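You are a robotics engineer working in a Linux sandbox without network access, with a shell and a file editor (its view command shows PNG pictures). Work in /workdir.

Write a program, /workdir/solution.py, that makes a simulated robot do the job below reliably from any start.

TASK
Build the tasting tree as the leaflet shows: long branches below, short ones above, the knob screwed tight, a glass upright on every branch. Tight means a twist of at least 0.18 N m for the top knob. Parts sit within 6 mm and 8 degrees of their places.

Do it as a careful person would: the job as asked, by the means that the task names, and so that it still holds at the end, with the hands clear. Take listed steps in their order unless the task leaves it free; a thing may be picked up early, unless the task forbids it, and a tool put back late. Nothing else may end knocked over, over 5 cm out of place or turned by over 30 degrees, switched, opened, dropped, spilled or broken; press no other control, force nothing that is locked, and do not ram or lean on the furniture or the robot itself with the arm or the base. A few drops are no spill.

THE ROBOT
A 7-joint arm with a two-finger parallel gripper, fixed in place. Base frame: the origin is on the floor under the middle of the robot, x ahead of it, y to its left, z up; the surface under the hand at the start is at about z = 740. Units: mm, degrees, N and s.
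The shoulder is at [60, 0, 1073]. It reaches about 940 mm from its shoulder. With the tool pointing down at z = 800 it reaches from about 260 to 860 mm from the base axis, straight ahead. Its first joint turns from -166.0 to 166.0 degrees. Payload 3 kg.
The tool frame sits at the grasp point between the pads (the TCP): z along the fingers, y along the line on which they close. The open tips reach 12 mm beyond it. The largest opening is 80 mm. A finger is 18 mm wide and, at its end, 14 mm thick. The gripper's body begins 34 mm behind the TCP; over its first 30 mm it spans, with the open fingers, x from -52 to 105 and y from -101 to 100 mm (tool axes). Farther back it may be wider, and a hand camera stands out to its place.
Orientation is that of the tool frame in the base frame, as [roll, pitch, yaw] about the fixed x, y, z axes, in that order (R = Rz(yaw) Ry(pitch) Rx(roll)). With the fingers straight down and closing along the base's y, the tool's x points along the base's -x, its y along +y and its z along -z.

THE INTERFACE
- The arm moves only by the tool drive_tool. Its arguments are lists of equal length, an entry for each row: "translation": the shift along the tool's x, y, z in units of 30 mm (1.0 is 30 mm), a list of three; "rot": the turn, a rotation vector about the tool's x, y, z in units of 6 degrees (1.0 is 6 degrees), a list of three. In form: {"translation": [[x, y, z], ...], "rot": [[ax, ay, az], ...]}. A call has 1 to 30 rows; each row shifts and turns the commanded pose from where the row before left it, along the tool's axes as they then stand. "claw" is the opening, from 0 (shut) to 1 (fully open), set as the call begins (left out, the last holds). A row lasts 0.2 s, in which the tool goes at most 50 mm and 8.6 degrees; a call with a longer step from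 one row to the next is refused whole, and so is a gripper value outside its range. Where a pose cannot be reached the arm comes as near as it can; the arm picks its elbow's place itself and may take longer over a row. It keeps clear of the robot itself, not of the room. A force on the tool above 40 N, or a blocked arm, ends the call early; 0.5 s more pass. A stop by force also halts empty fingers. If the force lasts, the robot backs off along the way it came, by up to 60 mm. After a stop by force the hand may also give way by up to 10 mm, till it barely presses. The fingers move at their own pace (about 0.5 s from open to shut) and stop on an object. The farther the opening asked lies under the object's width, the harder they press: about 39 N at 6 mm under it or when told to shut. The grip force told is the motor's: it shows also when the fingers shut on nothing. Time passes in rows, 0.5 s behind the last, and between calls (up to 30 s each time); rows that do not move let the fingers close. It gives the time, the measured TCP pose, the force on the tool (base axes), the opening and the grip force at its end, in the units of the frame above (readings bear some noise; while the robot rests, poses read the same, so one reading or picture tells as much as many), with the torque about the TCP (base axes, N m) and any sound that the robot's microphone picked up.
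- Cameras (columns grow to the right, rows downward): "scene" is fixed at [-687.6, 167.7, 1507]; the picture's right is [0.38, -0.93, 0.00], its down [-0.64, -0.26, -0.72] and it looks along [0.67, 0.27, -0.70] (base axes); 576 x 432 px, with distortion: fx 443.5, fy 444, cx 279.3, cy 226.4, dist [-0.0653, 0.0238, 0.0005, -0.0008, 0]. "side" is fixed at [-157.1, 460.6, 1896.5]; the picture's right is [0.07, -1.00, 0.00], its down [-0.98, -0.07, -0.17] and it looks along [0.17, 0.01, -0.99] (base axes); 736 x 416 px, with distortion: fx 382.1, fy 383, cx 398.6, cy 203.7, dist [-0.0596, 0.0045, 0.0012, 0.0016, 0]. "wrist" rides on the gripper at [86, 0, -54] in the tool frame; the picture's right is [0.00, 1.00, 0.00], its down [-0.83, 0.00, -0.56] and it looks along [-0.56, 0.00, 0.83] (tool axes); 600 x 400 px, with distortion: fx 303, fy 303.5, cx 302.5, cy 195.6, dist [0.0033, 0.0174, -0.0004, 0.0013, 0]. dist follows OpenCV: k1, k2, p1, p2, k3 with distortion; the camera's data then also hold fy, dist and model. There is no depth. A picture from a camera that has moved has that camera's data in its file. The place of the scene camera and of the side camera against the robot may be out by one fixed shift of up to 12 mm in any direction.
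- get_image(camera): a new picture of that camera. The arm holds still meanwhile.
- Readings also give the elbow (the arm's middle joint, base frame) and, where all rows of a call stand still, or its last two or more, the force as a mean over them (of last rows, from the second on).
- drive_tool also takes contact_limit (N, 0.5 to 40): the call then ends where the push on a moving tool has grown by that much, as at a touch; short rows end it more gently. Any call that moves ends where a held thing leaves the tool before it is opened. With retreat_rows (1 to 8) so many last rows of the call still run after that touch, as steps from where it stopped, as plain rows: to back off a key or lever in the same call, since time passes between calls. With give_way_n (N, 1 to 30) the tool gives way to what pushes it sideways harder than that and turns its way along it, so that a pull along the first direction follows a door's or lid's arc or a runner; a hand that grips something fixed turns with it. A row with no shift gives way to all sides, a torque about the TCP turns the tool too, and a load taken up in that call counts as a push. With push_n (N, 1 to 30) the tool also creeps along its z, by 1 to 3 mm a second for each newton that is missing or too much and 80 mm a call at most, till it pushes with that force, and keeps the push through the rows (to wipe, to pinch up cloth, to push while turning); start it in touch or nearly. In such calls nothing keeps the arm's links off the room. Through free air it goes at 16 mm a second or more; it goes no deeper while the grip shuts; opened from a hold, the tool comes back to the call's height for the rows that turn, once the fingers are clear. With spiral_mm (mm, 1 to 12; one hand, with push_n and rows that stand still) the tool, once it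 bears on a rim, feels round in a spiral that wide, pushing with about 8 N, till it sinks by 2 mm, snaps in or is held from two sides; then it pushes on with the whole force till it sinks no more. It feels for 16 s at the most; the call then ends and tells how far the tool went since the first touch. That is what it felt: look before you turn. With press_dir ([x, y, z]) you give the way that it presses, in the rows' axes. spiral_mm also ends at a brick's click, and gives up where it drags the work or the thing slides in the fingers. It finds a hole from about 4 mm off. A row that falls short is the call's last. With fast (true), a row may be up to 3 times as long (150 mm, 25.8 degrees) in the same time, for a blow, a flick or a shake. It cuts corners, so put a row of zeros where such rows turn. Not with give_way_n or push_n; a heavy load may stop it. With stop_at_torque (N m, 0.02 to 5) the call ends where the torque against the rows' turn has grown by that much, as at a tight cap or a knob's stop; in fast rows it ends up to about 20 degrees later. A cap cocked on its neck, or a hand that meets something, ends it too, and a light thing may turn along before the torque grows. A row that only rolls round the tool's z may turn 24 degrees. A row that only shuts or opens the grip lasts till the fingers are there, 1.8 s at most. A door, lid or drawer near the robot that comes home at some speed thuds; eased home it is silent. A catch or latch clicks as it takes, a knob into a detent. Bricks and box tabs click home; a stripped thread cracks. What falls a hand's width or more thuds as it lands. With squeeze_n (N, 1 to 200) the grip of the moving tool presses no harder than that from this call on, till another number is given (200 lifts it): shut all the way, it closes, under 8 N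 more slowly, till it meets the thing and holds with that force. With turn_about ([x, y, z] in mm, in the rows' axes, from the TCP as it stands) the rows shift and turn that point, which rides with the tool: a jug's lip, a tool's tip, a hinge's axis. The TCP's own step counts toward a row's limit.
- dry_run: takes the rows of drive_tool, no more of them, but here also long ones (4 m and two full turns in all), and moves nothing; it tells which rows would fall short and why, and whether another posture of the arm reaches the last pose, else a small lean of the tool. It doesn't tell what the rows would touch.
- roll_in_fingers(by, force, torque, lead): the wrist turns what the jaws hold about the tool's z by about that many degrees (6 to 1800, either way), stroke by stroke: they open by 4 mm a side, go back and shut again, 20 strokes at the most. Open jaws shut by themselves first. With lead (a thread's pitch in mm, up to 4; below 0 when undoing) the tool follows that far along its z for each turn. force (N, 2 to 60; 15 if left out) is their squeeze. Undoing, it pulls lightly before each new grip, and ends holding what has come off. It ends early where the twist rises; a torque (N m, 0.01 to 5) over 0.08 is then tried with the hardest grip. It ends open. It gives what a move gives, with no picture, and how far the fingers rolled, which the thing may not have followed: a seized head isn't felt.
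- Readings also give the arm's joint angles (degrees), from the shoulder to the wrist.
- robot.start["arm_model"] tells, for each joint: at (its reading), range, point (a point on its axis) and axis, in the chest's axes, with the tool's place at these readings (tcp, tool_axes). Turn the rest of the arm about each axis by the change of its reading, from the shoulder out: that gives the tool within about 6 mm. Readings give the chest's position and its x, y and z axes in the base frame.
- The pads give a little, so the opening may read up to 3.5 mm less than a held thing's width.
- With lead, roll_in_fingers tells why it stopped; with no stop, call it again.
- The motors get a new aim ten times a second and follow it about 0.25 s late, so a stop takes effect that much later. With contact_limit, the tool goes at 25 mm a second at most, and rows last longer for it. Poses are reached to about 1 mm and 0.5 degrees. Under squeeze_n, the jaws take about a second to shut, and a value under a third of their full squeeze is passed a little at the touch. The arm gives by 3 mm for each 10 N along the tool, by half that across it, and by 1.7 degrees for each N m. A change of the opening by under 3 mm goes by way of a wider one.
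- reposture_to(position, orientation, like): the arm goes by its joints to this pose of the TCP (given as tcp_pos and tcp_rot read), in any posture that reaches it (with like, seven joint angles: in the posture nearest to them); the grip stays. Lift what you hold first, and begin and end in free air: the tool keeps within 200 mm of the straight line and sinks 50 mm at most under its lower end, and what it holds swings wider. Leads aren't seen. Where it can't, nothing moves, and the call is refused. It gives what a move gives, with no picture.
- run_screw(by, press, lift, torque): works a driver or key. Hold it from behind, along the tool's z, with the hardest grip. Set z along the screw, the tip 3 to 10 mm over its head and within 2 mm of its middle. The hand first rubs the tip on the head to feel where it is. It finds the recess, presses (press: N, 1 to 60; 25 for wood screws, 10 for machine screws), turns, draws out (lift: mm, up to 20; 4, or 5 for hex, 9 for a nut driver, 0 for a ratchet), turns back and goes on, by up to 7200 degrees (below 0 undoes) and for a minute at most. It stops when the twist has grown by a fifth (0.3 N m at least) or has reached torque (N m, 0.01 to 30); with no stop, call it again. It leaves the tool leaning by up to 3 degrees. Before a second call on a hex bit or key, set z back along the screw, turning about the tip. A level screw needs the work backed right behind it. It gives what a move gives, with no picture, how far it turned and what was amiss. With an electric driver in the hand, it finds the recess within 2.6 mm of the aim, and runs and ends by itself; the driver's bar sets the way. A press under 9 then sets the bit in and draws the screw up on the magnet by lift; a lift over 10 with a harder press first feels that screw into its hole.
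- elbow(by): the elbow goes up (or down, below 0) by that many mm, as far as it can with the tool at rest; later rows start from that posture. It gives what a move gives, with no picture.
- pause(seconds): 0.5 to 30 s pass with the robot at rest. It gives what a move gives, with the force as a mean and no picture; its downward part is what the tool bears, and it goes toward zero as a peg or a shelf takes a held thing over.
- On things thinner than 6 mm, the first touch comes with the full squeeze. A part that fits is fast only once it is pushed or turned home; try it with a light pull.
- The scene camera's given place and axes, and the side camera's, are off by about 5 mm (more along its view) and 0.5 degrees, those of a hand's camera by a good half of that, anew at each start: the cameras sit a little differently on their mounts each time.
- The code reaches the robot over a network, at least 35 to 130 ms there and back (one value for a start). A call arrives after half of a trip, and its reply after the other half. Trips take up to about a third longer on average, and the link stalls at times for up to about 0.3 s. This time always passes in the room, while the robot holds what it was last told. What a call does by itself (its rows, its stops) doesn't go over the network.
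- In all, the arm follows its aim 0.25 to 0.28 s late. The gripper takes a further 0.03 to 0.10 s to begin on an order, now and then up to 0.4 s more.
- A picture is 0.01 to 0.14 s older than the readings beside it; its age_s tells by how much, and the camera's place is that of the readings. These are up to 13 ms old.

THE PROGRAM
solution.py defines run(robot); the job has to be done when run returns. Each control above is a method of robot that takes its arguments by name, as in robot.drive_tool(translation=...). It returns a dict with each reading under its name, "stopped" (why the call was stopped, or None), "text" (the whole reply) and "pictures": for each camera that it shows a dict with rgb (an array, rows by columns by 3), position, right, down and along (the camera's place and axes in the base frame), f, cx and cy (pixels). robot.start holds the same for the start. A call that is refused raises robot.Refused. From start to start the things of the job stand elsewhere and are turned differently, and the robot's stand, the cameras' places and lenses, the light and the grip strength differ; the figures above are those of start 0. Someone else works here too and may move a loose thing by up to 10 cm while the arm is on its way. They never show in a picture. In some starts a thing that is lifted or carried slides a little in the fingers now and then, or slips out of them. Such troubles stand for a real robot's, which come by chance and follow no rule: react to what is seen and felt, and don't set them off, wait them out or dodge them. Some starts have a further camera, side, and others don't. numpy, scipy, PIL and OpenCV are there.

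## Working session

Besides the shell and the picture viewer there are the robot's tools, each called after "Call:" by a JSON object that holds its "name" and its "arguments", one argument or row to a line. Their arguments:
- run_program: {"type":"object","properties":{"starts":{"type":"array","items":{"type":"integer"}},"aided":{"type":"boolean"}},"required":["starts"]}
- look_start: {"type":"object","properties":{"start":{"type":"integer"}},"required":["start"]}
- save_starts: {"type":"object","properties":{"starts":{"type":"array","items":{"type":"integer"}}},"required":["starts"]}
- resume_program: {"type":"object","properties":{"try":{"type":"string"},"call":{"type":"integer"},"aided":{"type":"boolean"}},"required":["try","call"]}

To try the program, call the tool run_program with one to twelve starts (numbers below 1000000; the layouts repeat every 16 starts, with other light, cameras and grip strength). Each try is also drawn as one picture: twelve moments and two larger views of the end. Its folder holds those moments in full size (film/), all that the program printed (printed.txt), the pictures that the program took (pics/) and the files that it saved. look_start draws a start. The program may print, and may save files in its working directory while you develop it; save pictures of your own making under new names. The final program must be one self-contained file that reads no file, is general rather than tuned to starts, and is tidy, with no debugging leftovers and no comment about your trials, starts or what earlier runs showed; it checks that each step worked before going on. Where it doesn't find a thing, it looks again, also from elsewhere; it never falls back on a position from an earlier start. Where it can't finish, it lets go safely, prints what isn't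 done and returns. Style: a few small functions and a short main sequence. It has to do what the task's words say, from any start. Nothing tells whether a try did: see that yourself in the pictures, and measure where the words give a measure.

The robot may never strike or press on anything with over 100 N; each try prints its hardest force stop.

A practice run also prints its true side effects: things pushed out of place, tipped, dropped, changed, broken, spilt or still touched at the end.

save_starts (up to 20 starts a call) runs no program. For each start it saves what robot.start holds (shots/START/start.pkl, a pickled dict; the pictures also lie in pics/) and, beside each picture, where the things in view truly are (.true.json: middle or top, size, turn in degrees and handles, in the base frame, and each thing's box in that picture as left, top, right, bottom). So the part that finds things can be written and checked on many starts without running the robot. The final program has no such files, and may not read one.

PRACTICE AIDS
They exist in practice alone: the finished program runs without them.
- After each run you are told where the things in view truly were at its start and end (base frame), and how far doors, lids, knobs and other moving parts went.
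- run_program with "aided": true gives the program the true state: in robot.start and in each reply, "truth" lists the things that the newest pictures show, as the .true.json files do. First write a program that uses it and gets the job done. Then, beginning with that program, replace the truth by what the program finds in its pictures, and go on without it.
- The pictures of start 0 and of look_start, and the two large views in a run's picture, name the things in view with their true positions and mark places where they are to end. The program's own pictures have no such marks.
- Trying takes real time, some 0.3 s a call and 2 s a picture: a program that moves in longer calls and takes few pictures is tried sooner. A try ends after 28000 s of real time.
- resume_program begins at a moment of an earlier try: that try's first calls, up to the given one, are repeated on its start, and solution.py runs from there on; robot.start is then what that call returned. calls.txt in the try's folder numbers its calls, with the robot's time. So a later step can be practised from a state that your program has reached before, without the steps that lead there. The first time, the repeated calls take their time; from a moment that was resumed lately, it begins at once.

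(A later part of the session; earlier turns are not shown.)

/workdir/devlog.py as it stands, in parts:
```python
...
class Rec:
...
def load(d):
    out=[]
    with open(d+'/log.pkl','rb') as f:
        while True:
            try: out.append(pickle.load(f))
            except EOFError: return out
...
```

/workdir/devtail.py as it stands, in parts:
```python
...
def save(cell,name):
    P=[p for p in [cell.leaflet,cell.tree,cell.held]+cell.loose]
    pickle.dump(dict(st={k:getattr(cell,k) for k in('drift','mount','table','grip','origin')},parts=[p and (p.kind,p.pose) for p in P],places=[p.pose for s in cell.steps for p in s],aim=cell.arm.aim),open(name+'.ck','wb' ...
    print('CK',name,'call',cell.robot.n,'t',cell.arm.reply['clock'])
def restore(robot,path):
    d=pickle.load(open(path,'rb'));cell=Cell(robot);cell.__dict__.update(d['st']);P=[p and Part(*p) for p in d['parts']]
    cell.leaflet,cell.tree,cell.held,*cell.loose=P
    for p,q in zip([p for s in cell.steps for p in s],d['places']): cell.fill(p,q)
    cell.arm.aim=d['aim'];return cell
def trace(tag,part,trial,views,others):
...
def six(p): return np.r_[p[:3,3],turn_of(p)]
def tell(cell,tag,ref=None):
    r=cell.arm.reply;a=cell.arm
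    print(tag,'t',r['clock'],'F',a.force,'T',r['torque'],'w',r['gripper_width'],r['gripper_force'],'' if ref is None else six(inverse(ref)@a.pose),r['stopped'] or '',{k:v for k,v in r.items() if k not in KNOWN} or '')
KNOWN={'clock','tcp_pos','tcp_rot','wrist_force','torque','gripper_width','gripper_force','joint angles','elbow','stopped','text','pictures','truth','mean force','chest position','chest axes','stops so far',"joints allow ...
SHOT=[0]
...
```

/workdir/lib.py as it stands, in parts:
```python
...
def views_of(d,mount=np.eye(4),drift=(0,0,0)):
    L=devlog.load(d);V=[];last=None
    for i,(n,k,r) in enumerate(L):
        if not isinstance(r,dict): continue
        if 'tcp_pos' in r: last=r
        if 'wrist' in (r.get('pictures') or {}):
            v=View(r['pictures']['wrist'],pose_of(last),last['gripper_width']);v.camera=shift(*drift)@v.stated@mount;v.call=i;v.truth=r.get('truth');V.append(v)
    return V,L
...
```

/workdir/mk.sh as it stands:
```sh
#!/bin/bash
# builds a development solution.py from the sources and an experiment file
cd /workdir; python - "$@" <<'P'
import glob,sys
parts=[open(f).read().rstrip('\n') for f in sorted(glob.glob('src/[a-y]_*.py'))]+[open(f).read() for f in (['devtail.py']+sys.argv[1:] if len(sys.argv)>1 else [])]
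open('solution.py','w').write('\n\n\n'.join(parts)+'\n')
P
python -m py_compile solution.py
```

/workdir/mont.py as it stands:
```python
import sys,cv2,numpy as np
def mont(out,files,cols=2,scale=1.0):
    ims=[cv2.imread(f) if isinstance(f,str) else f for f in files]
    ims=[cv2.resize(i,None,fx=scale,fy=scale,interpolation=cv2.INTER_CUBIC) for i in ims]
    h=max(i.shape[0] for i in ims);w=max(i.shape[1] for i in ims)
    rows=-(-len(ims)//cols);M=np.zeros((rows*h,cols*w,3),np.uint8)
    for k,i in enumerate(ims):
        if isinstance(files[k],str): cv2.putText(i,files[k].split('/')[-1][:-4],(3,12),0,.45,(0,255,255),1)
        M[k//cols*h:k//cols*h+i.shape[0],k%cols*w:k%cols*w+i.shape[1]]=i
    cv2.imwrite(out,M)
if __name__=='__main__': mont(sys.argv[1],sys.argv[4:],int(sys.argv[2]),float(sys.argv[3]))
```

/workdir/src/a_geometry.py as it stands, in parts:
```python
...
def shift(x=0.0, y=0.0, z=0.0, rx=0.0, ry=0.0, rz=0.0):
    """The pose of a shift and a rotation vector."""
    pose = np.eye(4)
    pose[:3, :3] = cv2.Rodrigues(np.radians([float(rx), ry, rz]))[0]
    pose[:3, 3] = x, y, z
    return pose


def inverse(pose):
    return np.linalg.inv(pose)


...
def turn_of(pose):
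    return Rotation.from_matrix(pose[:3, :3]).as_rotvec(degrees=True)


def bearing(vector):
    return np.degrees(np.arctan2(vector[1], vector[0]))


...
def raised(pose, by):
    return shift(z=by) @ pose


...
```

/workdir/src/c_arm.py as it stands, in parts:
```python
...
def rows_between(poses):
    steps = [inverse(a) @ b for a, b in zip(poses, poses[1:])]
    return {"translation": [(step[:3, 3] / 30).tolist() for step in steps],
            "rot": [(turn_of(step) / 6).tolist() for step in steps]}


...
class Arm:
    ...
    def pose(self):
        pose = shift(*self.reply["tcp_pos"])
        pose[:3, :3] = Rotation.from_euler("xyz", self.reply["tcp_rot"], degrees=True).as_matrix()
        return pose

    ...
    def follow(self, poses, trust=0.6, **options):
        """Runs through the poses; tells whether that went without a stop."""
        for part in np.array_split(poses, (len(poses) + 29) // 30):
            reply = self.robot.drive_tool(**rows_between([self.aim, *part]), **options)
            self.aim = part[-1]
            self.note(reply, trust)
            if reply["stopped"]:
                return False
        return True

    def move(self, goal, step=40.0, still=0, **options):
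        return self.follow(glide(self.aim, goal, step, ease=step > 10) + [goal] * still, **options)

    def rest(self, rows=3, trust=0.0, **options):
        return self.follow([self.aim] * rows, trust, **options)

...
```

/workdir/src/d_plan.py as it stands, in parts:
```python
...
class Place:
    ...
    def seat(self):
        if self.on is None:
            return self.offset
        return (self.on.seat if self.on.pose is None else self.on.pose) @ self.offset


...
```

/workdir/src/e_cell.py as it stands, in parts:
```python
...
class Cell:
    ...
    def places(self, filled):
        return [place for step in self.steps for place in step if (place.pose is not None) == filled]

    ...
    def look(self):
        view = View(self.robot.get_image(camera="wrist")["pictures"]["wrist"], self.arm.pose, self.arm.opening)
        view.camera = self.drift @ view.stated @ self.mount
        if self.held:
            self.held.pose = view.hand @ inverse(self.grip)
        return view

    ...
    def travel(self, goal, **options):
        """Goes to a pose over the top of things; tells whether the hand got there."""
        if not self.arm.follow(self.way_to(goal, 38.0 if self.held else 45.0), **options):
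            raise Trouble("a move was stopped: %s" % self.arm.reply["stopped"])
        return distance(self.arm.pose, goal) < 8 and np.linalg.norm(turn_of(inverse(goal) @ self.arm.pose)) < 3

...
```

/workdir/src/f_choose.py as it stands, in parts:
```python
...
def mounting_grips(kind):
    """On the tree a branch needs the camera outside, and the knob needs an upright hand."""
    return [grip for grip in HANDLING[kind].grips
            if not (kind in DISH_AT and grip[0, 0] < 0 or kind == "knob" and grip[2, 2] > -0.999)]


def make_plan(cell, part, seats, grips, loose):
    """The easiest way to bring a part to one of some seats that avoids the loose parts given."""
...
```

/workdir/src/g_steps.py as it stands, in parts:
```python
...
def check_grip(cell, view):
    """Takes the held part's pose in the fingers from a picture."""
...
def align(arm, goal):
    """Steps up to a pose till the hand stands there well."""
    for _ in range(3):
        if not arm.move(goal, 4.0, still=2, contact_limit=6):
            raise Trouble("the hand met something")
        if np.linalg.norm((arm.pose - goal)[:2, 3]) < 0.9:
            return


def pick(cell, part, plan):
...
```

View /workdir/runs/012_start1/film.png

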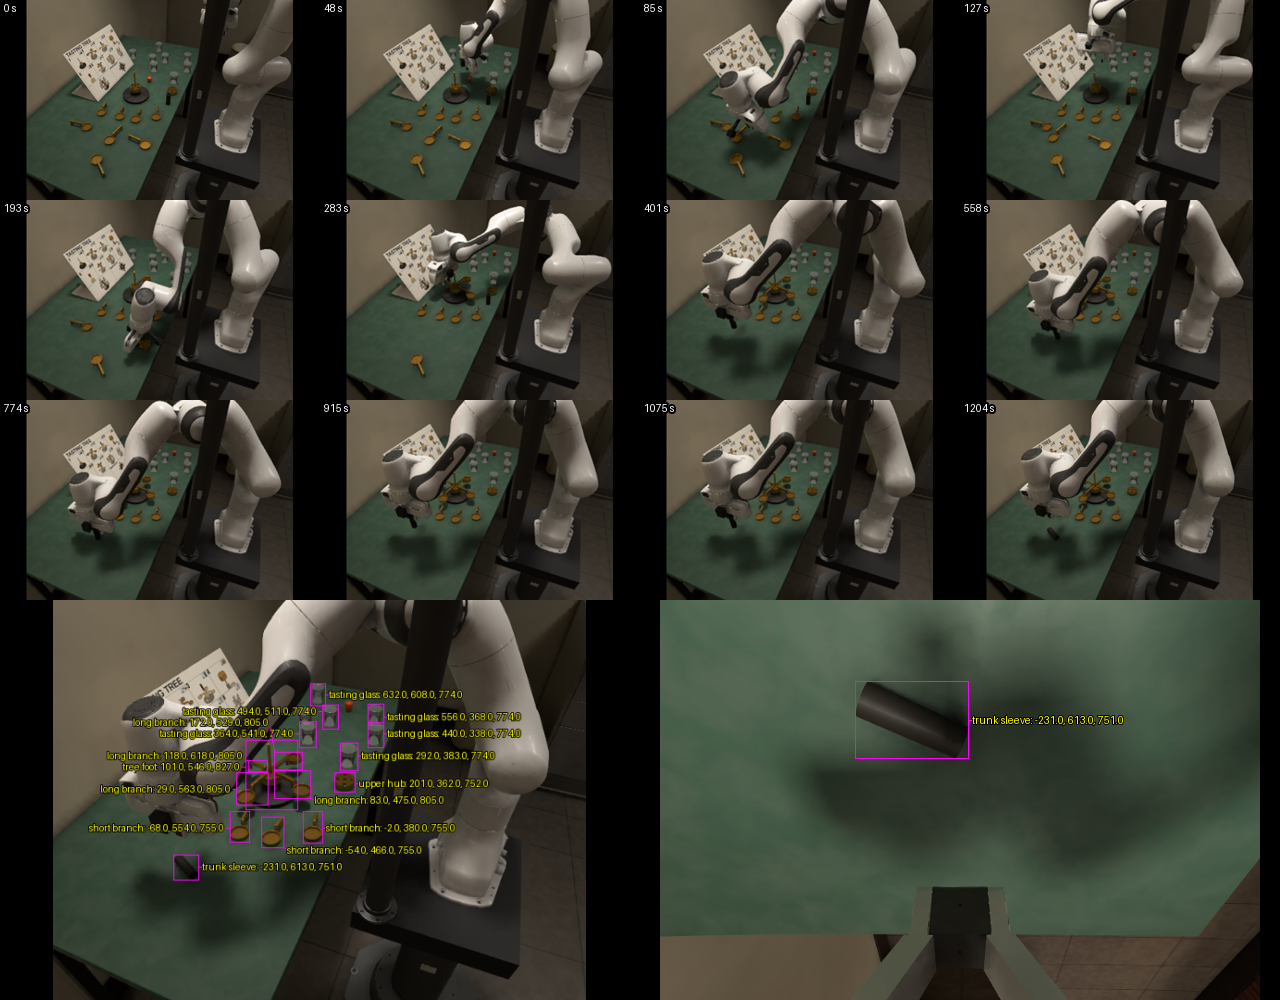

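```bash
cd /workdir; cat > t.py <<'E'
from lib import *
L=devlog.load('runs/012_start1')
for i in range(len(L)-22,len(L)):
    n,k,r=L[i]
    if not isinstance(r,dict) or 'tcp_pos' not in r: print(i,n,k if n!='dry_run' else '');continue
    print(i,n,len(k.get('translation',[])),{a:b for a,b in k.items() if a not in('translation','rot')},r['clock'],r['tcp_pos'],r['gripper_width'],r['gripper_force'],r['wrist_force'],r['stopped'],[x for x in r if 'sound' in x])
n,k,r=L[-1]
print(np.array(k['translation'])*30, np.array(k['rot'])*6)
print(r['text'])
# the pushes
for i,(n,k,r) in enumerate(L[:190]):
    if n=='drive_tool' and k.get('contact_limit')==7: print(i,r['tcp_pos'],r['text'][:400].replace('\n',' | '))
E
python t.py 2>&1 | cut -c1-480
```

```text
503 get_image {'camera': 'wrist'}
504 dry_run 
505 dry_run 
506 drive_tool 13 {'claw': 0.575} 1161.2 [-240.7, 579.0, 863.3] 46.4 0.1 [0.7, -0.1, -0.2] None []
507 get_image {'camera': 'wrist'}
508 drive_tool 13 {'contact_limit': 4} 1164.7 [-239.8, 581.1, 804.7] 46.4 0.0 [-0.2, -0.8, 1.2] None []
509 drive_tool 5 {'claw': 0.0, 'squeeze_n': 200} 1166.4 [-239.8, 581.1, 804.8] 22.0 31.6 [-0.1, 1.8, 0.3] None []
510 drive_tool 4 {} 1167.8 [-239.2, 580.8, 824.0] 22.0 31.0 [-0.6, 1.0, -1.1] None []
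511 drive_tool 17 {} 1171.8 [-240.8, 580.8, 889.6] 22.0 30.9 [0.1, 0.3, -0.4] None []
512 drive_tool 16 {'contact_limit': 4} 1175.6 [-238.7, 580.2, 813.0] 22.0 31.1 [0.3, -0.4, -1.3] None []
513 drive_tool 11 {'contact_limit': 3} 1177.5 [-239.6, 579.6, 807.6] 22.0 31.5 [-0.2, -0.1, 0.5] stopped in row 6: the force on the tool changed by as much as was asked; the commanded pose now lies on the row's line, as far along as the tool got []
514 drive_tool 4 {'claw': 0.575} 1179.0 [-239.6, 579.7, 807.6] 45.7 0.0 [0.4, -0.6, -0.2] None []
515 drive_tool 11 {} 1181.8 [-238.4, 580.4, 868.5] 45.7 0.3 [-0.1, 0.4, -0.6] None []
516 get_image {'camera': 'wrist'}
517 dry_run 
518 dry_run 
519 drive_tool 13 {'claw': 0.575} 1193.0 [-239.0, 579.0, 862.6] 45.7 0.2 [0.5, -0.8, 0.9] None []
520 get_image {'camera': 'wrist'}
521 drive_tool 13 {'contact_limit': 4} 1196.4 [-239.8, 579.4, 804.7] 45.7 0.0 [0.1, 0.7, 0.4] None []
522 drive_tool 5 {'claw': 0.0, 'squeeze_n': 200} 1198.2 [-239.8, 579.4, 804.8] 21.7 31.2 [0.7, 0.3, 0.6] None []
523 drive_tool 4 {} 1199.5 [-239.8, 580.4, 824.5] 21.7 31.3 [-0.2, 0.9, -1.0] None []
524 drive_tool 17 {} 1203.6 [-240.9, 580.8, 896.6] 0.2 23.2 [-0.3, -0.4, 0.1] stopped in row 17: the held thing left the tool; the commanded pose is now the measured one []
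[[  0.01  -0.    -7.68]
 [  0.03  -0.01 -17.93]
 [  0.04  -0.01 -25.61]
 [  0.04  -0.01 -25.61]
 [  0.04  -0.01 -25.61]
 [  0.04  -0.01 -25.61]
 [  0.04  -0.01 -25.61]
 [  0.03  -0.01 -17.93]
 [  0.01  -0.    -7.68]
 [ -0.62   0.06  -0.  ]
 [ -0.01   0.01   6.84]
 [ -0.03   0.03  15.96]
 [ -0.04   0.04  22.8 ]
 [ -0.04   0.04  22.8 ]
 [ -0.04   0.04  22.8 ]
 [ -0.03   0.03  15.96]
 [ -0.01   0.01   6.84]] [[-0.    0.    0.  ]
 [-0.    0.    0.  ]
 [-0.    0.    0.  ]
 [-0.    0.    0.  ]
 [-0.    0.    0.  ]
 [-0.    0.    0.  ]
 [-0.    0.    0.  ]
 [-0.    0.    0.  ]
 [-0.    0.    0.  ]
 [ 0.08  0.02 -0.02]
 [ 0.    0.    0.  ]
 [-0.    0.    0.  ]
 [-0.    0.    0.  ]
 [-0.    0.    0.  ]
 [-0.    0.    0.  ]
 [-0.    0.    0.  ]
 [-0.    0.    0.  ]]
clock: 1203.6
tcp_pos: [-240.9, 580.8, 896.6]
tcp_rot: [180.0, -0.1, 0.1]
wrist_force: [-0.3, -0.4, 0.1]
torque: [0.01, 0.01, -0.02]
gripper_width: 0.2
gripper_force: 23.2
joint angles: [95.0, 32.7, 25.0, 102.6, -17.9, 48.7, -51.6]
elbow: [4.6, 231.7, 1298.5]
joints allow a turn about the tool's z of: [190.0, -180.0]
chest position: [0.2, -0.1, 1072.9]
chest axes: [[1.0, 0.0, 0.0], [0.0, 1.0, 0.0], [0.0, 0.0, 1.0]]
heard: thud
stopped in row 17: the held thing left the tool; the commanded pose is now the measured one
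70 [165.1, 530.8, 816.6] clock: 176.9 | tcp_pos: [165.1, 530.8, 816.6] | tcp_rot: [-178.5, 8.6, -13.1] | wrist_force: [-2.3, -1.8, 4.0] | mean force: [-1.87, -2.27, 4.44] | torque: [-0.01, 0.22, 0.12] | gripper_width: 7.3 | gripper_force: 30.8 | joint angles: [9.3, 56.7, 65.7, 124.5, -64.1, 46.7, -51.3] | elbow: [326.8, 121.1, 1219.6] | joints allow a turn about the tool's z of: [250.0, -160.0] | chest position: [0.1, -0.2, 1072.9] | chest axes:
87 [85.2, 481.9, 813.9] clock: 214.3 | tcp_pos: [85.2, 481.9, 813.9] | tcp_rot: [-179.8, 10.7, -103.2] | wrist_force: [-0.6, -1.1, 0.9] | torque: [0.01, 0.03, -0.02] | gripper_width: 7.6 | gripper_force: 31.2 | joint angles: [18.5, 39.1, 60.0, 138.8, -79.5, 32.3, 65.9] | elbow: [256.7, 142.3, 1292.5] | joints allow a turn about the tool's z of: [150.0, -270.0] | chest position: [0.3, -0.1, 1072.9] | chest axes: [[1.0, 0.0, -0.0001], [0.0, 1.0
106 [115.3, 611.2, 831.7] clock: 253.2 | tcp_pos: [115.3, 611.2, 831.7] | tcp_rot: [179.7, 9.5, 76.1] | wrist_force: [0.5, -1.5, 0.8] | torque: [-0.03, 0.0, -0.05] | gripper_width: 7.7 | gripper_force: 31.1 | joint angles: [26.7, 74.9, 75.7, 99.5, -70.2, 80.7, -135.2] | elbow: [300.9, 209.1, 1133.0] | joints allow a turn about the tool's z of: [320.0, -70.0] | chest position: [0.2, -0.1, 1072.9] | chest axes: [[1.0, 0.0, 0.0], [0.0, 1.0, 0.0], 
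112 [115.4, 611.6, 832.9] clock: 259.8 | tcp_pos: [115.4, 611.6, 832.9] | tcp_rot: [179.9, 8.4, 76.6] | wrist_force: [0.0, 0.1, -1.0] | torque: [-0.02, 0.0, -0.01] | gripper_width: 7.7 | gripper_force: 30.3 | joint angles: [26.3, 74.4, 75.5, 100.4, -70.5, 79.3, -135.3] | elbow: [303.2, 208.7, 1135.5] | joints allow a turn about the tool's z of: [320.0, -70.0] | chest position: [0.2, -0.1, 1072.9] | chest axes: [[1.0, 0.0, 0.0], [0.0, 1.0, 0.0],
116 [115.8, 610.7, 831.1] clock: 264.3 | tcp_pos: [115.8, 610.7, 831.1] | tcp_rot: [179.8, 8.1, 75.8] | wrist_force: [-0.1, -0.3, -1.0] | torque: [-0.01, -0.02, 0.04] | gripper_width: 7.7 | gripper_force: 31.0 | joint angles: [26.2, 74.0, 75.1, 100.8, -70.5, 78.6, -134.5] | elbow: [303.2, 207.0, 1140.2] | joints allow a turn about the tool's z of: [320.0, -70.0] | chest position: [0.2, -0.1, 1072.9] | chest axes: [[1.0, 0.0, 0.0], [0.0, 1.0, 0.
121 [115.2, 611.4, 831.7] clock: 269.8 | tcp_pos: [115.2, 611.4, 831.7] | tcp_rot: [-179.7, 6.9, 76.4] | wrist_force: [0.2, -0.5, -0.1] | torque: [0.0, 0.0, 0.01] | gripper_width: 7.7 | gripper_force: 31.1 | joint angles: [25.6, 73.6, 74.9, 101.8, -70.9, 77.0, -134.7] | elbow: [303.3, 204.5, 1143.0] | joints allow a turn about the tool's z of: [320.0, -70.0] | chest position: [0.2, -0.1, 1072.9] | chest axes: [[1.0, 0.0, 0.0], [0.0, 1.0, 0.0], 
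125 [114.2, 610.6, 831.6] clock: 274.2 | tcp_pos: [114.2, 610.6, 831.6] | tcp_rot: [-179.4, 5.1, 76.4] | wrist_force: [0.0, -0.9, -0.5] | torque: [0.03, 0.01, -0.03] | gripper_width: 7.7 | gripper_force: 30.7 | joint angles: [24.7, 73.0, 74.7, 103.5, -72.0, 74.8, -133.9] | elbow: [307.2, 203.0, 1145.7] | joints allow a turn about the tool's z of: [320.0, -70.0] | chest position: [0.2, -0.1, 1072.9] | chest axes: [[1.0, 0.0, 0.0], [0.0, 1.0, 0.0
129 [116.0, 609.8, 814.2] clock: 281.1 | tcp_pos: [116.0, 609.8, 814.2] | tcp_rot: [-179.6, 3.8, 76.3] | wrist_force: [-0.6, 0.1, 1.1] | torque: [-0.06, 0.03, 0.02] | gripper_width: 7.7 | gripper_force: 31.2 | joint angles: [24.7, 73.2, 72.7, 104.4, -73.9, 71.9, -133.2] | elbow: [307.8, 198.2, 1138.3] | joints allow a turn about the tool's z of: [320.0, -70.0] | chest position: [0.2, -0.1, 1072.9] | chest axes: [[1.0, 0.0, 0.0], [0.0, 1.0, 0.0]
147 [37.0, 562.2, 831.5] clock: 321.4 | tcp_pos: [37.0, 562.2, 831.5] | tcp_rot: [179.7, 10.5, 166.4] | wrist_force: [-0.2, -0.4, 0.0] | torque: [-0.01, -0.02, 0.01] | gripper_width: 7.5 | gripper_force: 30.6 | joint angles: [107.2, 26.3, -13.1, 122.1, -7.3, 35.6, 114.9] | elbow: [15.5, 209.7, 1320.0] | joints allow a turn about the tool's z of: [30.0, -350.0] | chest position: [0.2, -0.1, 1072.9] | chest axes: [[1.0, 0.0, 0.0], [0.0, 1.0, 0.0
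152 [38.0, 562.4, 832.4] clock: 327.1 | tcp_pos: [38.0, 562.4, 832.4] | tcp_rot: [179.8, 9.6, 166.4] | wrist_force: [-0.1, -1.9, 1.2] | torque: [-0.02, -0.04, -0.07] | gripper_width: 7.5 | gripper_force: 30.5 | joint angles: [106.3, 26.1, -12.4, 122.2, -6.5, 35.4, 113.9] | elbow: [16.9, 208.4, 1318.5] | joints allow a turn about the tool's z of: [30.0, -350.0] | chest position: [0.2, -0.2, 1072.9] | chest axes: [[1.0, 0.0, 0.0], [0.0, 1.0, 0.0
156 [38.5, 562.1, 832.4] clock: 331.6 | tcp_pos: [38.5, 562.1, 832.4] | tcp_rot: [179.8, 9.6, 166.1] | wrist_force: [-1.5, -0.2, 0.3] | torque: [-0.02, -0.03, -0.01] | gripper_width: 7.5 | gripper_force: 31.6 | joint angles: [106.2, 26.0, -12.4, 122.3, -6.5, 35.3, 114.2] | elbow: [17.4, 208.1, 1322.7] | joints allow a turn about the tool's z of: [30.0, -360.0] | chest position: [0.2, -0.1, 1072.9] | chest axes: [[1.0, 0.0, 0.0], [0.0, 1.0, 0.0
160 [38.3, 562.8, 832.1] clock: 336.1 | tcp_pos: [38.3, 562.8, 832.1] | tcp_rot: [179.7, 9.0, 166.4] | wrist_force: [0.8, 0.5, -0.1] | torque: [-0.03, -0.03, -0.04] | gripper_width: 7.5 | gripper_force: 30.8 | joint angles: [105.6, 25.9, -11.8, 122.5, -6.1, 34.8, 113.5] | elbow: [18.7, 207.1, 1322.7] | joints allow a turn about the tool's z of: [30.0, -350.0] | chest position: [0.2, -0.1, 1072.9] | chest axes: [[1.0, 0.0, 0.0], [0.0, 1.0, 0.0]
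164 [36.5, 561.8, 831.0] clock: 340.8 | tcp_pos: [36.5, 561.8, 831.0] | tcp_rot: [-179.9, 8.9, 166.3] | wrist_force: [2.2, -0.6, 0.1] | torque: [-0.04, -0.04, 0.06] | gripper_width: 7.5 | gripper_force: 31.6 | joint angles: [105.4, 26.0, -11.5, 122.3, -5.9, 35.2, 113.5] | elbow: [20.3, 207.3, 1321.4] | joints allow a turn about the tool's z of: [30.0, -350.0] | chest position: [0.2, -0.1, 1072.9] | chest axes: [[1.0, -0.0001, 0.0], [0.0001, 1.
169 [38.3, 560.8, 832.1] clock: 346.6 | tcp_pos: [38.3, 560.8, 832.1] | tcp_rot: [-180.0, 7.0, 166.5] | wrist_force: [0.2, 0.1, -0.1] | torque: [0.01, -0.03, 0.01] | gripper_width: 7.5 | gripper_force: 31.2 | joint angles: [103.7, 25.4, -10.3, 123.2, -4.1, 33.9, 111.3] | elbow: [24.6, 206.0, 1323.3] | joints allow a turn about the tool's z of: [30.0, -350.0] | chest position: [0.2, -0.1, 1072.9] | chest axes: [[1.0, 0.0, 0.0], [0.0, 1.0, 0.0],
173 [41.6, 560.7, 832.8] clock: 351.2 | tcp_pos: [41.6, 560.7, 832.8] | tcp_rot: [-179.8, 5.5, 166.5] | wrist_force: [0.0, 0.7, -0.5] | torque: [0.04, -0.01, 0.0] | gripper_width: 7.5 | gripper_force: 31.4 | joint angles: [102.1, 25.1, -9.2, 123.5, -2.5, 33.5, 109.3] | elbow: [30.0, 203.9, 1325.5] | joints allow a turn about the tool's z of: [30.0, -350.0] | chest position: [0.2, -0.1, 1072.9] | chest axes: [[1.0, 0.0, 0.0], [0.0, 1.0, 0.0], [
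178 [39.7, 563.9, 832.2] clock: 356.6 | tcp_pos: [39.7, 563.9, 832.2] | tcp_rot: [-179.7, 4.1, 166.6] | wrist_force: [0.0, 0.5, 0.0] | torque: [0.0, 0.02, -0.05] | gripper_width: 7.5 | gripper_force: 31.2 | joint angles: [100.8, 25.4, -8.0, 123.0, -0.8, 33.3, 107.7] | elbow: [33.0, 208.2, 1320.0] | joints allow a turn about the tool's z of: [30.0, -350.0] | chest position: [0.2, -0.1, 1072.9] | chest axes: [[1.0, 0.0, 0.0], [0.0, 1.0, 0.0], [0
182 [36.7, 564.3, 831.7] clock: 361.2 | tcp_pos: [36.7, 564.3, 831.7] | tcp_rot: [180.0, 3.1, 166.6] | wrist_force: [0.1, -0.6, -1.1] | torque: [0.02, -0.03, 0.0] | gripper_width: 7.5 | gripper_force: 30.8 | joint angles: [100.1, 25.3, -7.1, 123.4, 0.2, 32.4, 106.8] | elbow: [32.5, 207.4, 1323.2] | joints allow a turn about the tool's z of: [40.0, -350.0] | chest position: [0.2, -0.1, 1072.9] | chest axes: [[1.0, 0.0, 0.0], [0.0, 1.0, 0.0], [0
186 [37.6, 561.2, 815.0] clock: 367.7 | tcp_pos: [37.6, 561.2, 815.0] | tcp_rot: [-179.9, 1.1, 166.6] | wrist_force: [3.8, 1.7, 0.9] | torque: [0.02, -0.13, 0.11] | gripper_width: 7.5 | gripper_force: 31.2 | joint angles: [98.1, 26.9, -5.4, 124.1, 2.7, 29.5, 104.3] | elbow: [37.4, 216.2, 1318.9] | joints allow a turn about the tool's z of: [40.0, -350.0] | chest position: [0.3, -0.1, 1072.9] | chest axes: [[1.0, 0.0, -0.0001], [0.0, 1.0, 0.0],
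```

```bash
cd /workdir; grep -E "^(set down|shut)" runs/012_start1/printed.txt | sed -E 's/T \[[^]]*\]//; s/stopped.*//' | grep -A60 "t 392" | awk '/set down/{print}' | cut -c1-120; cat shots/1/pics/*wrist.true.json 2>/dev/null | head -c 700; ls shots/1 shots/1/pics
```

```text
set down t 407.5 F [ 0.8 -0.2  0. ]  w 22.1 29.4 [ 1.2 -0.   0.1  0.2  0.2 -0.1] 
set down t 437.9 F [ 0.5 -0.3  0.7]  w 21.8 31.1 [ 0.79 -1.2  -0.   -0.   -0.    0.1 ] 
set down t 467.8 F [ 0.1 -0.1  0.6]  w 22.0 31.9 [-0.69 -0.9   0.31 -0.1   0.   -0.  ] 
set down t 497.9 F [ 0.  -0.8  1. ]  w 22.1 31.0 [ 0.48 -0.2  -2.7  -0.1  -0.    0.  ] 
set down t 528.9 F [ 0.2 -0.8  0. ]  w 22.0 31.0 [-1.33  1.2   0.28 -0.    0.   -0.  ] 
set down t 560.1 F [ 0.   0.4 -0.5]  w 21.9 30.9 [-0.18 -0.3  -0.3   0.1  -0.   -0.  ] 
set down t 591.6 F [ 0.2 -0.2 -0.4]  w 22.1 30.7 [-0.58 -0.5   0.2  -0.   -0.    0.  ] 
set down t 622.2 F [-0.1 -0.7  0.1]  w 21.7 31.3 [ 1.04 -0.1  -0.1  -0.2   0.1   0.  ] 
set down t 654.9 F [-0.1 -0.2  1. ]  w 21.7 31.4 [ 0.08  0.7  -0.1  -0.   -0.2  -0.  ] 
set down t 688.2 F [-0.1  0.2 -0.8]  w 21.8 31.2 [-0.47 -0.3   0.2  -0.1  -0.1   0.  ] 
set down t 721.2 F [ 0.5 -1.2  0.7]  w 22.0 31.1 [-0.21  0.7  -0.   -0.    0.    0.  ] 
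set down t 754.1 F [-0.5 -0.5  0.5]  w 22.0 31.1 [ 0.27 -0.9  -0.1  -0.    0.   -0.  ] 
set down t 787.5 F [-0.2 -1.  -0.2]  w 22.1 30.9 [-0.49 -0.09  0.2  -0.1  -0.   -0.  ] 
set down t 820.6 F [-1.1  0.5  0.6]  w 22.0 30.6 [-0.3 -0.8  0.3  0.   0.  -0. ] 
set down t 853.6 F [ 0.  -0.9  0.9]  w 21.8 31.0 [-0.86 -0.9  -0.1  -0.   -0.    0.  ] 
set down t 887.3 F [-0.4  0.6  0. ]  w 22.0 30.7 [-0.61 -0.1   0.2   0.   -0.    0.  ] 
set down t 920.6 F [0.1 0.1 0.1]  w 21.9 30.9 [-1.   -0.71  0.    0.   -0.   -0.  ] 
set down t 952.8 F [-1.5 -0.1  0.5]  w 21.8 31.3 [-0.89 -0.1   0.1   0.   -0.   -0.  ] 
set down t 985.8 F [-0.3 -0.5  0.7]  w 22.1 31.3 [-0.82 -0.1  -0.    0.   -0.    0.  ] 
set down t 1018.7 F [ 0.7 -0.1  0.6]  w 21.9 30.9 [ 0.19 -0.5   0.1  -0.1   0.   -0.  ] 
set down t 1048.9 F [ 0.1 -1.5  0.1]  w 21.9 30.9 [-0.1  0.1  0.1 -0.   0.  -0. ] 
set down t 1080.9 F [ 0.4 -0.2  1.5]  w 21.8 31.2 [ 0.59 -0.2  -0.1  -0.    0.    0.  ] 
set down t 1113.2 F [-0.1 -0.4 -0.2]  w 22.0 31.3 [ 0.27 -0.4  -0.   -0.1   0.    0.  ] 
set down t 1145.5 F [-0.2  1.  -0.1]  w 21.8 31.0 [ 0.22  0.   -0.3   0.   -0.    0.  ] 
set down t 1177.5 F [-0.2 -0.1  0.5]  w 22.0 31.5 [ 0.29  0.41 -2.8  -0.   -0.    0.  ] 
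{"time_s": 0.0, "things": [{"name": "tree foot", "centre": [101.0, 546.0, 827.0], "size": [150.0, 150.0, 174.0], "yaw": -104.0, "tilt": 0, "foot_top_z": [740.0, 914.0]}, {"name": "trunk sleeve", "centre": [103.0, 354.0, 775.0], "size": [24.0, 24.0, 70.0], "yaw": 120.0, "tilt": 0, "foot_top_z": [740.0, 810.0]}, {"name": "upper hub", "centre": [201.0, 362.0, 752.0], "size": [59.0, 59.0, 24.0], "yaw": 15.0, "tilt": 0, "foot_top_z": [740.0, 764.0]}, {"name": "long branch", "centre": [-193.0, 391.0, 755.0], "size": [112.0, 49.0, 30.0], "yaw": -96.0, "tilt": 0, "foot_top_z": [740.0, 770.0]}, {"name": "tasting glass", "centre": [364.0, 541.0, 774.0], "size": [52.0, 49.0, 68.0], "yaw": 174.0, "tilt"shots/1:
pics
start.pkl

shots/1/pics:
000_scene.json
000_scene.png
000_scene.true.json
000_side.json
000_side.png
000_side.true.json
000_wrist.json
000_wrist.png
000_wrist.true.json
```

```bash
cd /workdir; python - <<'E'
import re
s=open('devtail.py').read()
s=s.replace("""'' if ref is None else six(inverse(ref)@a.pose),r['stopped'] or '',{k:v for k,v in r.items() if k not in KNOWN} or '')""","""'' if ref is None else np.r_[(a.pose-ref)[:3,3],turn_of(inverse(ref)@a.pose)],(r['stopped'] or '')[:60],{k[:150]:v for k,v in r.items() if k not in KNOWN and not k.startswith('stopped in')} or '')""")
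open('devtail.py','w').write(s)
E
cat > e1.py <<'E'
def run(robot):
    robot=devlog.Rec(robot);cell=restore(robot,'/workdir/runs/012_start1/p3.ck');arm=cell.arm
    place=cell.places(False)[0];part=[p for p in cell.loose if p.kind==place.kind][0]
    plan=make_plan(cell,part,[cell.tree.pose@place.seat],mounting_grips(part.kind),[p for p in cell.loose if p is not part])
    pick(cell,part,plan);seat=cell.tree.pose@place.seat
    cell.travel(raised(seat@cell.grip,100));arm.move(raised(seat@cell.grip,26),5.0);check_grip(cell,cell.look());save(cell,'over')
    def down(): return (-arm.aim[2,:3]).tolist()
    def A(goal): arm.move(raised(goal,0),1.5,still=3,give_way_n=1,contact_limit=9)
    def B(goal): arm.rest(15,push_n=4,give_way_n=1,press_dir=down())
    def C(goal): arm.rest(5,push_n=5,spiral_mm=3,press_dir=down())
    for f in (A,B,C):
        for off in ((0,0),(1.3,0),(0,-1.3)):
            goal=seat@cell.grip;g=shift(*off)@goal
            align(arm,raised(g,21))
            try: f(g)
            except robot.Refused as e: print(e);break
            tell(cell,f.__name__+str(off),goal);arm.aim=arm.pose
            arm.move(raised(arm.aim,26-(arm.pose-goal)[2,3]),4.0,still=1);check_grip(cell,cell.look())
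    print(cell.tree.at,bearing(seat[:3,0]))
E
./mk.sh e1.py
```

```text
(no output)
```

Call:
{"name": "resume_program", "arguments": {
  "try": "012_start1",
  "call": 132
}}

```text
start 1: the program crashed; ended at 290 s after 3 calls; force stops 0; side effects: none; picture: runs/013_start1/film.png
truly, at the start (base frame, mm): tree foot middle [101.0, 546.0, 827.0], turned -104.0 degrees; trunk sleeve middle [103.0, 354.0, 775.0], turned 120.0 degrees; upper hub middle [201.0, 362.0, 752.0], turned 15.0 degrees; long branch middle [-193.0, 391.0, 755.0], turned -96.0 degrees; tasting glass middle [364.0, 541.0, 774.0], turned 174.0 degrees; long branch middle [-361.0, 495.0, 755.0], turned 53.0 degrees; tasting glass middle [632.0, 608.0, 774.0], turned 86.0 degrees; long branch middle [-203.0, 516.0, 755.0], turned 168.0 degrees; tasting glass middle [292.0, 383.0, 774.0], turned 171.0 degrees; long branch middle [-209.0, 698.0, 755.0], turned -84.0 degrees; tasting glass middle [556.0, 368.0, 774.0], turned 99.0 degrees; short branch middle [-2.0, 380.0, 755.0], turned -169.0 degrees; tasting glass middle [440.0, 338.0, 774.0], turned -43.0 degrees; short branch middle [-54.0, 466.0, 755.0], turned 176.0 degrees; tasting glass middle [494.0, 511.0, 774.0], turned 86.0 degrees; short branch middle [-68.0, 554.0, 755.0], turned -171.0 degrees
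truly, at the end (base frame, mm): tree foot middle [101.0, 546.0, 827.0], turned -104.0 degrees; trunk sleeve middle [103.0, 354.0, 775.0], turned 120.0 degrees; upper hub middle [201.0, 362.0, 752.0], turned 15.0 degrees; long branch middle [83.0, 475.0, 805.0], turned -104.0 degrees; tasting glass middle [364.0, 541.0, 774.0], turned 174.0 degrees; long branch middle [-361.0, 495.0, 755.0], turned 53.0 degrees; tasting glass middle [632.0, 608.0, 774.0], turned 86.0 degrees; long branch middle [172.0, 529.0, 805.0], turned -14.0 degrees; tasting glass middle [292.0, 383.0, 774.0], turned 171.0 degrees; long branch middle [115.0, 607.0, 788.0], turned 76.0 degrees; tasting glass middle [556.0, 368.0, 774.0], turned 99.0 degrees; short branch middle [-2.0, 380.0, 755.0], turned -169.0 degrees; tasting glass middle [440.0, 338.0, 774.0], turned -43.0 degrees; short branch middle [-54.0, 466.0, 755.0], turned 176.0 degrees; tasting glass middle [494.0, 511.0, 774.0], turned 86.0 degrees; short branch middle [-68.0, 554.0, 755.0], turned -171.0 degrees
Traceback (most recent call last):
  File "solution.py", line 1216, in run
    pick(cell,part,plan);seat=cell.tree.pose@place.seat
    ~~~~^^^^^^^^^^^^^^^^
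  File "solution.py", line 1036, in pick
    raise Trouble("the %s is out of reach" % part.kind)
<run_path>.Trouble: the long branch is out of reach
```

```bash
cd /workdir; sed -i "s/    cell.arm.aim=d\['aim'\];return cell/    print('resumed, off by',six(inverse(d['aim'])@cell.arm.pose));return cell/" devtail.py; ./mk.sh e1.py
```

```text
(no output)
```

Call:
{"name": "resume_program", "arguments": {
  "try": "012_start1",
  "call": 132
}}

```text
start 1: the program ran to its end; ended at 413 s after 51 calls; force stops 0; side effects: tr long is still touched; picture: runs/014_start1/film.png
truly, at the start (base frame, mm): tree foot middle [101.0, 546.0, 827.0], turned -104.0 degrees; trunk sleeve middle [103.0, 354.0, 775.0], turned 120.0 degrees; upper hub middle [201.0, 362.0, 752.0], turned 15.0 degrees; long branch middle [-193.0, 391.0, 755.0], turned -96.0 degrees; tasting glass middle [364.0, 541.0, 774.0], turned 174.0 degrees; long branch middle [-361.0, 495.0, 755.0], turned 53.0 degrees; tasting glass middle [632.0, 608.0, 774.0], turned 86.0 degrees; long branch middle [-203.0, 516.0, 755.0], turned 168.0 degrees; tasting glass middle [292.0, 383.0, 774.0], turned 171.0 degrees; long branch middle [-209.0, 698.0, 755.0], turned -84.0 degrees; tasting glass middle [556.0, 368.0, 774.0], turned 99.0 degrees; short branch middle [-2.0, 380.0, 755.0], turned -169.0 degrees; tasting glass middle [440.0, 338.0, 774.0], turned -43.0 degrees; short branch middle [-54.0, 466.0, 755.0], turned 176.0 degrees; tasting glass middle [494.0, 511.0, 774.0], turned 86.0 degrees; short branch middle [-68.0, 554.0, 755.0], turned -171.0 degrees
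truly, at the end (base frame, mm): tree foot middle [101.0, 546.0, 827.0], turned -104.0 degrees; trunk sleeve middle [103.0, 354.0, 775.0], turned 120.0 degrees; upper hub middle [201.0, 362.0, 752.0], turned 15.0 degrees; long branch middle [83.0, 475.0, 805.0], turned -104.0 degrees; tasting glass middle [364.0, 541.0, 774.0], turned 174.0 degrees; long branch middle [29.0, 563.0, 830.0], turned 166.0 degrees; tasting glass middle [632.0, 608.0, 774.0], turned 86.0 degrees; long branch middle [172.0, 529.0, 805.0], turned -14.0 degrees; tasting glass middle [292.0, 383.0, 774.0], turned 171.0 degrees; long branch middle [115.0, 607.0, 788.0], turned 76.0 degrees; tasting glass middle [556.0, 368.0, 774.0], turned 99.0 degrees; short branch middle [-2.0, 380.0, 755.0], turned -169.0 degrees; tasting glass middle [440.0, 338.0, 774.0], turned -43.0 degrees; short branch middle [-54.0, 466.0, 755.0], turned 176.0 degrees; tasting glass middle [494.0, 511.0, 774.0], turned 86.0 degrees; short branch middle [-68.0, 554.0, 755.0], turned -171.0 degrees
resumed, off by [ -1.24   0.98 -18.98  -0.18   0.3    0.36]
  refit long branch #0 [ 2.25 -0.91  0.    0.    0.    2.91] 0.83/259
shut t 296.5 F [0.25 0.1  0.06] T [-0.02, 0.01, 0.01] w 7.5 31.0 [-0.91 -0.47 -0.3   0.03 -0.    0.19]  
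  inhand long branch #1 [ 0.11  0.04  0.96 -0.3   0.53  0.18] 0.69/182
CK over call 11 t 312.7
A(0, 0) t 319.8 F [-0.09 -0.08  0.17] T [-0.01, -0.03, -0.03] w 7.5 30.8 [-0.13 -0.25  1.05  0.13 -0.73  0.21]  
  inhand long branch #2 [-0.46 -0.16  0.58 -0.26  0.81  0.03] 0.70/180
A(1.3, 0) t 327.9 F [-0.94  0.38  1.52] T [0.0, -0.02, 0.05] w 7.5 30.7 [ 0.11 -0.65  1.61 -0.07 -0.64  0.03]  
  inhand long branch #3 [-0.07  0.05 -0.16 -0.07 -0.23  0.18] 0.70/179
A(0, -1.3) t 337.2 F [-0.15 -0.64  1.73] T [-0.04, -0.01, 0.01] w 7.5 30.9 [ 0.22 -0.8   1.53  0.04 -0.41 -0.15]  
  inhand long branch #4 [ 0.13 -0.15 -0.02 -0.21  0.03 -0.08] 0.69/179
B(0, 0) t 345.9 F [ 0.02 -0.26  0.58] T [-0.02, -0.03, 0.0] w 7.5 30.9 [-0.19  0.36  5.88  0.24 -0.53  0.56]  
  inhand long branch #5 [-0.24 -0.08  0.14 -0.09  0.31  0.05] 0.69/177
B(1.3, 0) t 353.1 F [-1.03  0.05  2.79] T [0.0, -0.12, 0.05] w 7.5 30.8 [ 0.03 -0.16 17.38 -0.25 -1.65 -0.05]  
  inhand long branch #6 [ 0.18  0.05  0.22 -0.04  0.21 -0.26] 0.68/180
B(0, -1.3) t 359.8 F [-0.39  0.04  0.83] T [-0.02, -0.19, -0.04] w 7.5 31.3 [ 0.1  -0.07  1.73  0.13 -0.26  0.1 ]  
  inhand long branch #7 [-0.3   0.16 -0.25 -0.07 -0.29  0.3 ] 0.69/178
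C(0, 0) t 383.8 F [ 0.54 -0.35  3.41] T [-0.04, -0.21, -0.02] w 7.5 30.7 [-0.49 -0.37  0.01 -0.37 -0.46  0.51]  {'the tool went since the first touch': [-0.7, 0.0, -1.6]}
  inhand long branch #8 [-0.67 -0.19  2.44 -0.03  2.63  0.23] 0.69/177
C(1.3, 0) t 392.6 F [-0.35 -0.39  2.2 ] T [0.03, -0.06, 0.01] w 7.5 30.3 [-0.11  0.3   1.41 -0.19 -1.19  0.99] stopped in row 5: it sank and bears again, or is held from t {'the tool went since the first touch': [-0.9, -0.1, -17.8]}
  inhand long branch #9 [-0.11 -0.3  -0.29 -0.02 -0.05 -0.13] 0.69/175
C(0, -1.3) t 410.4 F [-0.13  0.19  3.71] T [0.02, 0.1, 0.03] w 7.5 30.9 [-0.7  -0.14 -0.44  0.08 -1.35  0.04] stopped in row 5: it sank and bears again, or is held from t {'the tool went since the first touch': [-0.8, 0.2, -2.2]}
  inhand long branch #10 [-1.04  0.14  1.92  0.06  2.    0.27] 0.70/176
[100.75 547.12 740.3 ] 166.9336929249396
```

```bash
cd /workdir; cat > e1.py <<'E'
def run(robot):
    robot=devlog.Rec(robot);cell=restore(robot,'/workdir/runs/014_start1/over.ck');arm=cell.arm
    place=cell.places(False)[0];seat=shift(0.1,-0.6)@cell.tree.pose@place.seat
    check_grip(cell,cell.look())
    for off in ((0,0),(1.5,0),(-1.5,0),(0,1.5),(0,-1.5),(2.2,0),(-2.2,0),(0,2.2),(0,-2.2),(1.5,1.5),(-1.5,-1.5)):
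        goal=seat@cell.grip;g=shift(*off)@goal
        align(arm,raised(g,22));a=(arm.pose-goal)[:2,3]
        arm.move(raised(g,-1),1.5,still=2,give_way_n=1,contact_limit=6)
        tell(cell,str(off)+str(a),goal);arm.aim=arm.pose
        arm.move(raised(arm.aim,26-(arm.pose-goal)[2,3]),4.0,still=1);check_grip(cell,cell.look())
E
./mk.sh e1.py; head -3 runs/014_start1/calls.txt | cut -c1-200; grep -n "get_image" runs/014_start1/calls.txt | tail -12 | head -4 | cut -c1-100
```

```text
1 4.5 s drive_tool
2 4.6 s get_image
3 7.0 s drive_tool
132:132 283.4 s get_image
136:136 290.4 s get_image
143:143 312.8 s get_image
148:148 322.0 s get_image
```

Call:
{"name": "resume_program", "arguments": {
  "try": "014_start1",
  "call": 143
}}

```text
start 1: the program ran to its end; ended at 368 s after 48 calls; force stops 0; side effects: tr long is still touched; picture: runs/015_start1/film.png
truly, at the start (base frame, mm): tree foot middle [101.0, 546.0, 827.0], turned -104.0 degrees; trunk sleeve middle [103.0, 354.0, 775.0], turned 120.0 degrees; upper hub middle [201.0, 362.0, 752.0], turned 15.0 degrees; long branch middle [-193.0, 391.0, 755.0], turned -96.0 degrees; tasting glass middle [364.0, 541.0, 774.0], turned 174.0 degrees; long branch middle [-361.0, 495.0, 755.0], turned 53.0 degrees; tasting glass middle [632.0, 608.0, 774.0], turned 86.0 degrees; long branch middle [-203.0, 516.0, 755.0], turned 168.0 degrees; tasting glass middle [292.0, 383.0, 774.0], turned 171.0 degrees; long branch middle [-209.0, 698.0, 755.0], turned -84.0 degrees; tasting glass middle [556.0, 368.0, 774.0], turned 99.0 degrees; short branch middle [-2.0, 380.0, 755.0], turned -169.0 degrees; tasting glass middle [440.0, 338.0, 774.0], turned -43.0 degrees; short branch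 middle [-54.0, 466.0, 755.0], turned 176.0 degrees; tasting glass middle [494.0, 511.0, 774.0], turned 86.0 degrees; short branch middle [-68.0, 554.0, 755.0], turned -171.0 degrees
truly, at the end (base frame, mm): tree foot middle [101.0, 546.0, 827.0], turned -104.0 degrees; trunk sleeve middle [103.0, 354.0, 775.0], turned 120.0 degrees; upper hub middle [201.0, 362.0, 752.0], turned 15.0 degrees; long branch middle [83.0, 475.0, 805.0], turned -104.0 degrees; tasting glass middle [364.0, 541.0, 774.0], turned 174.0 degrees; long branch middle [29.0, 563.0, 832.0], turned 167.0 degrees; tasting glass middle [632.0, 608.0, 774.0], turned 86.0 degrees; long branch middle [172.0, 529.0, 805.0], turned -14.0 degrees; tasting glass middle [292.0, 383.0, 774.0], turned 171.0 degrees; long branch middle [115.0, 607.0, 788.0], turned 76.0 degrees; tasting glass middle [556.0, 368.0, 774.0], turned 99.0 degrees; short branch middle [-2.0, 380.0, 755.0], turned -169.0 degrees; tasting glass middle [440.0, 338.0, 774.0], turned -43.0 degrees; short branch middle [-54.0, 466.0, 755.0], turned 176.0 degrees; tasting glass middle [494.0, 511.0, 774.0], turned 86.0 degrees; short branch middle [-68.0, 554.0, 755.0], turned -171.0 degrees
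326.6 F [0.  0.8 0.3] T [-0.03, -0.01, -0.01] w 7.7 31.3 [ 0.71  0.39 17.11  0.45 -0.16  0.11] stopped in row 7: the force on the tool changed by as much a 
  inhand long branch #2 [ 0.17 -0.22 -0.09  0.08 -0.07  0.07] 0.70/181
(-1.5, 0)[-1.48  0.11] t 331.2 F [-0.4 -0.1 -0.5] T [-0.02, -0.02, 0.02] w 7.7 31.2 [-1.68  0.61 18.38 -0.17 -0.19  0.12] stopped in row 5: the force on the tool changed by as much a 
  inhand long branch #3 [-0.23 -0.16  0.27  0.21  0.19  0.4 ] 0.70/181
(0, 1.5)[0.15 1.12] t 336.8 F [-0.9 -0.2 -0.9] T [-0.02, 0.0, 0.01] w 7.7 31.3 [-0.15  1.42 17.8  -0.01  0.02  0.39] stopped in row 7: the force on the tool changed by as much a 
  inhand long branch #4 [-0.31 -0.1   0.16  0.15  0.43  0.08] 0.71/181
(0, -1.5)[ 0.7  -1.31] t 341.2 F [-0.6  0.3 -0.2] T [0.03, -0.05, 0.03] w 7.7 31.4 [ 0.6  -1.31 18.42 -0.05 -0.12 -0.11] stopped in row 4: the force on the tool changed by as much a 
  inhand long branch #5 [ 0.08  0.39  0.41 -0.01  0.24 -0.3 ] 0.71/181
(2.2, 0)[2.39 0.28] t 345.3 F [1.  0.3 0.4] T [-0.01, -0.02, -0.01] w 7.7 31.6 [ 2.19  0.28 18.44 -0.01 -0.36  0.19] stopped in row 4: the force on the tool changed by as much a 
  inhand long branch #6 [ 0.2   0.09 -0.12  0.07  0.06 -0.11] 0.72/180
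(-2.2, 0)[-1.52 -0.05] t 349.6 F [ 0.7 -0.1 -0.2] T [0.02, 0.01, 0.01] w 7.7 31.6 [-1.52 -0.05 18.07  0.04 -0.32  0.09] stopped in row 5: the force on the tool changed by as much a 
  inhand long branch #7 [-0.43 -0.16  0.45 -0.11  0.36 -0.06] 0.72/182
(0, 2.2)[0.68 2.35] t 353.8 F [-0.5 -0.1 -0.5] T [0.01, -0.04, -0.01] w 7.7 30.9 [ 0.78  2.95 19.05  0.34  0.12 -0.42] stopped in row 4: the force on the tool changed by as much a 
  inhand long branch #8 [0.09 0.12 0.3  0.13 0.04 0.01] 0.71/182
(0, -2.2)[-0.64 -2.6 ] t 358.0 F [-0.4 -0.1 -0.2] T [-0.02, 0.02, 0.01] w 7.7 30.6 [-0.64 -2.8  18.72  0.13 -0.02 -0.05] stopped in row 4: the force on the tool changed by as much a 
  inhand long branch #9 [ 0.13 -0.25  0.87 -0.03  0.41  0.03] 0.71/178
(1.5, 1.5)[1.12 2.28] t 362.0 F [-0.2 -0.3 -0.5] T [-0.02, -0.04, 0.01] w 7.7 31.1 [ 0.92  2.28 19.87 -0.01  0.17 -0.08] stopped in row 4: the force on the tool changed by as much a 
  inhand long branch #10 [-0.19  0.17  0.66 -0.29  0.7   0.1 ] 0.69/178
(-1.5, -1.5)[-0.85 -0.96] t 366.4 F [0.3 0.2 0.4] T [0.04, -0.05, 0.02] w 7.7 30.3 [-0.75 -0.66 18.89 -0.11 -0.43 -0.14] stopped in row 5: the force on the tool changed by as much a 
  inhand long branch #11 [-0.03 -0.21  0.33 -0.18  0.28  0.17] 0.69/175
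```

```bash
cd /workdir; cat > e1.py <<'E'
def run(robot):
    robot=devlog.Rec(robot);cell=restore(robot,'/workdir/runs/014_start1/over.ck');arm=cell.arm
    place=cell.places(False)[0];seat=shift(0.1,-0.6)@cell.tree.pose@place.seat
    check_grip(cell,cell.look())
    def down(): return (-arm.aim[2,:3]).tolist()
    def C(): arm.rest(5,push_n=4,spiral_mm=4,press_dir=down())
    def D():
        a=np.sqrt(np.arange(1,31)/30)
        arm.follow([shift(2.8*t*np.cos(t*18),2.8*t*np.sin(t*18))@arm.aim for t in a],0,push_n=3,give_way_n=2,press_dir=down())
    for f in (C,D):
      for off in ((1.5,0),(0,-1.7),(-2.5,0),(0,2.5),(2,-2)):
        goal=seat@cell.grip;g=shift(*off)@goal
        align(arm,raised(g,22));a=(arm.pose-goal)[:2,3]
        arm.move(raised(g,12),1.0,contact_limit=3)
        tell(cell,f.__name__+str(a),goal);f();tell(cell,'    ',goal);arm.aim=arm.pose
        arm.move(raised(arm.aim,26-(arm.pose-goal)[2,3]),4.0,still=1);check_grip(cell,cell.look())
E
./mk.sh e1.py; sed -i "s/print(tag,'t',r\['clock'\],'F',a.force,'T',r\['torque'\],'w',r\['gripper_width'\],r\['gripper_force'\],/print(tag,'t',r['clock'],'F',a.force,'w',r['gripper_width'],/; s/(r\['stopped'\] or '')\[:60\]/(r['stopped'] or '')[11:50]/" devtail.py; ./mk.sh e1.py
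```

```text
(no output)
```

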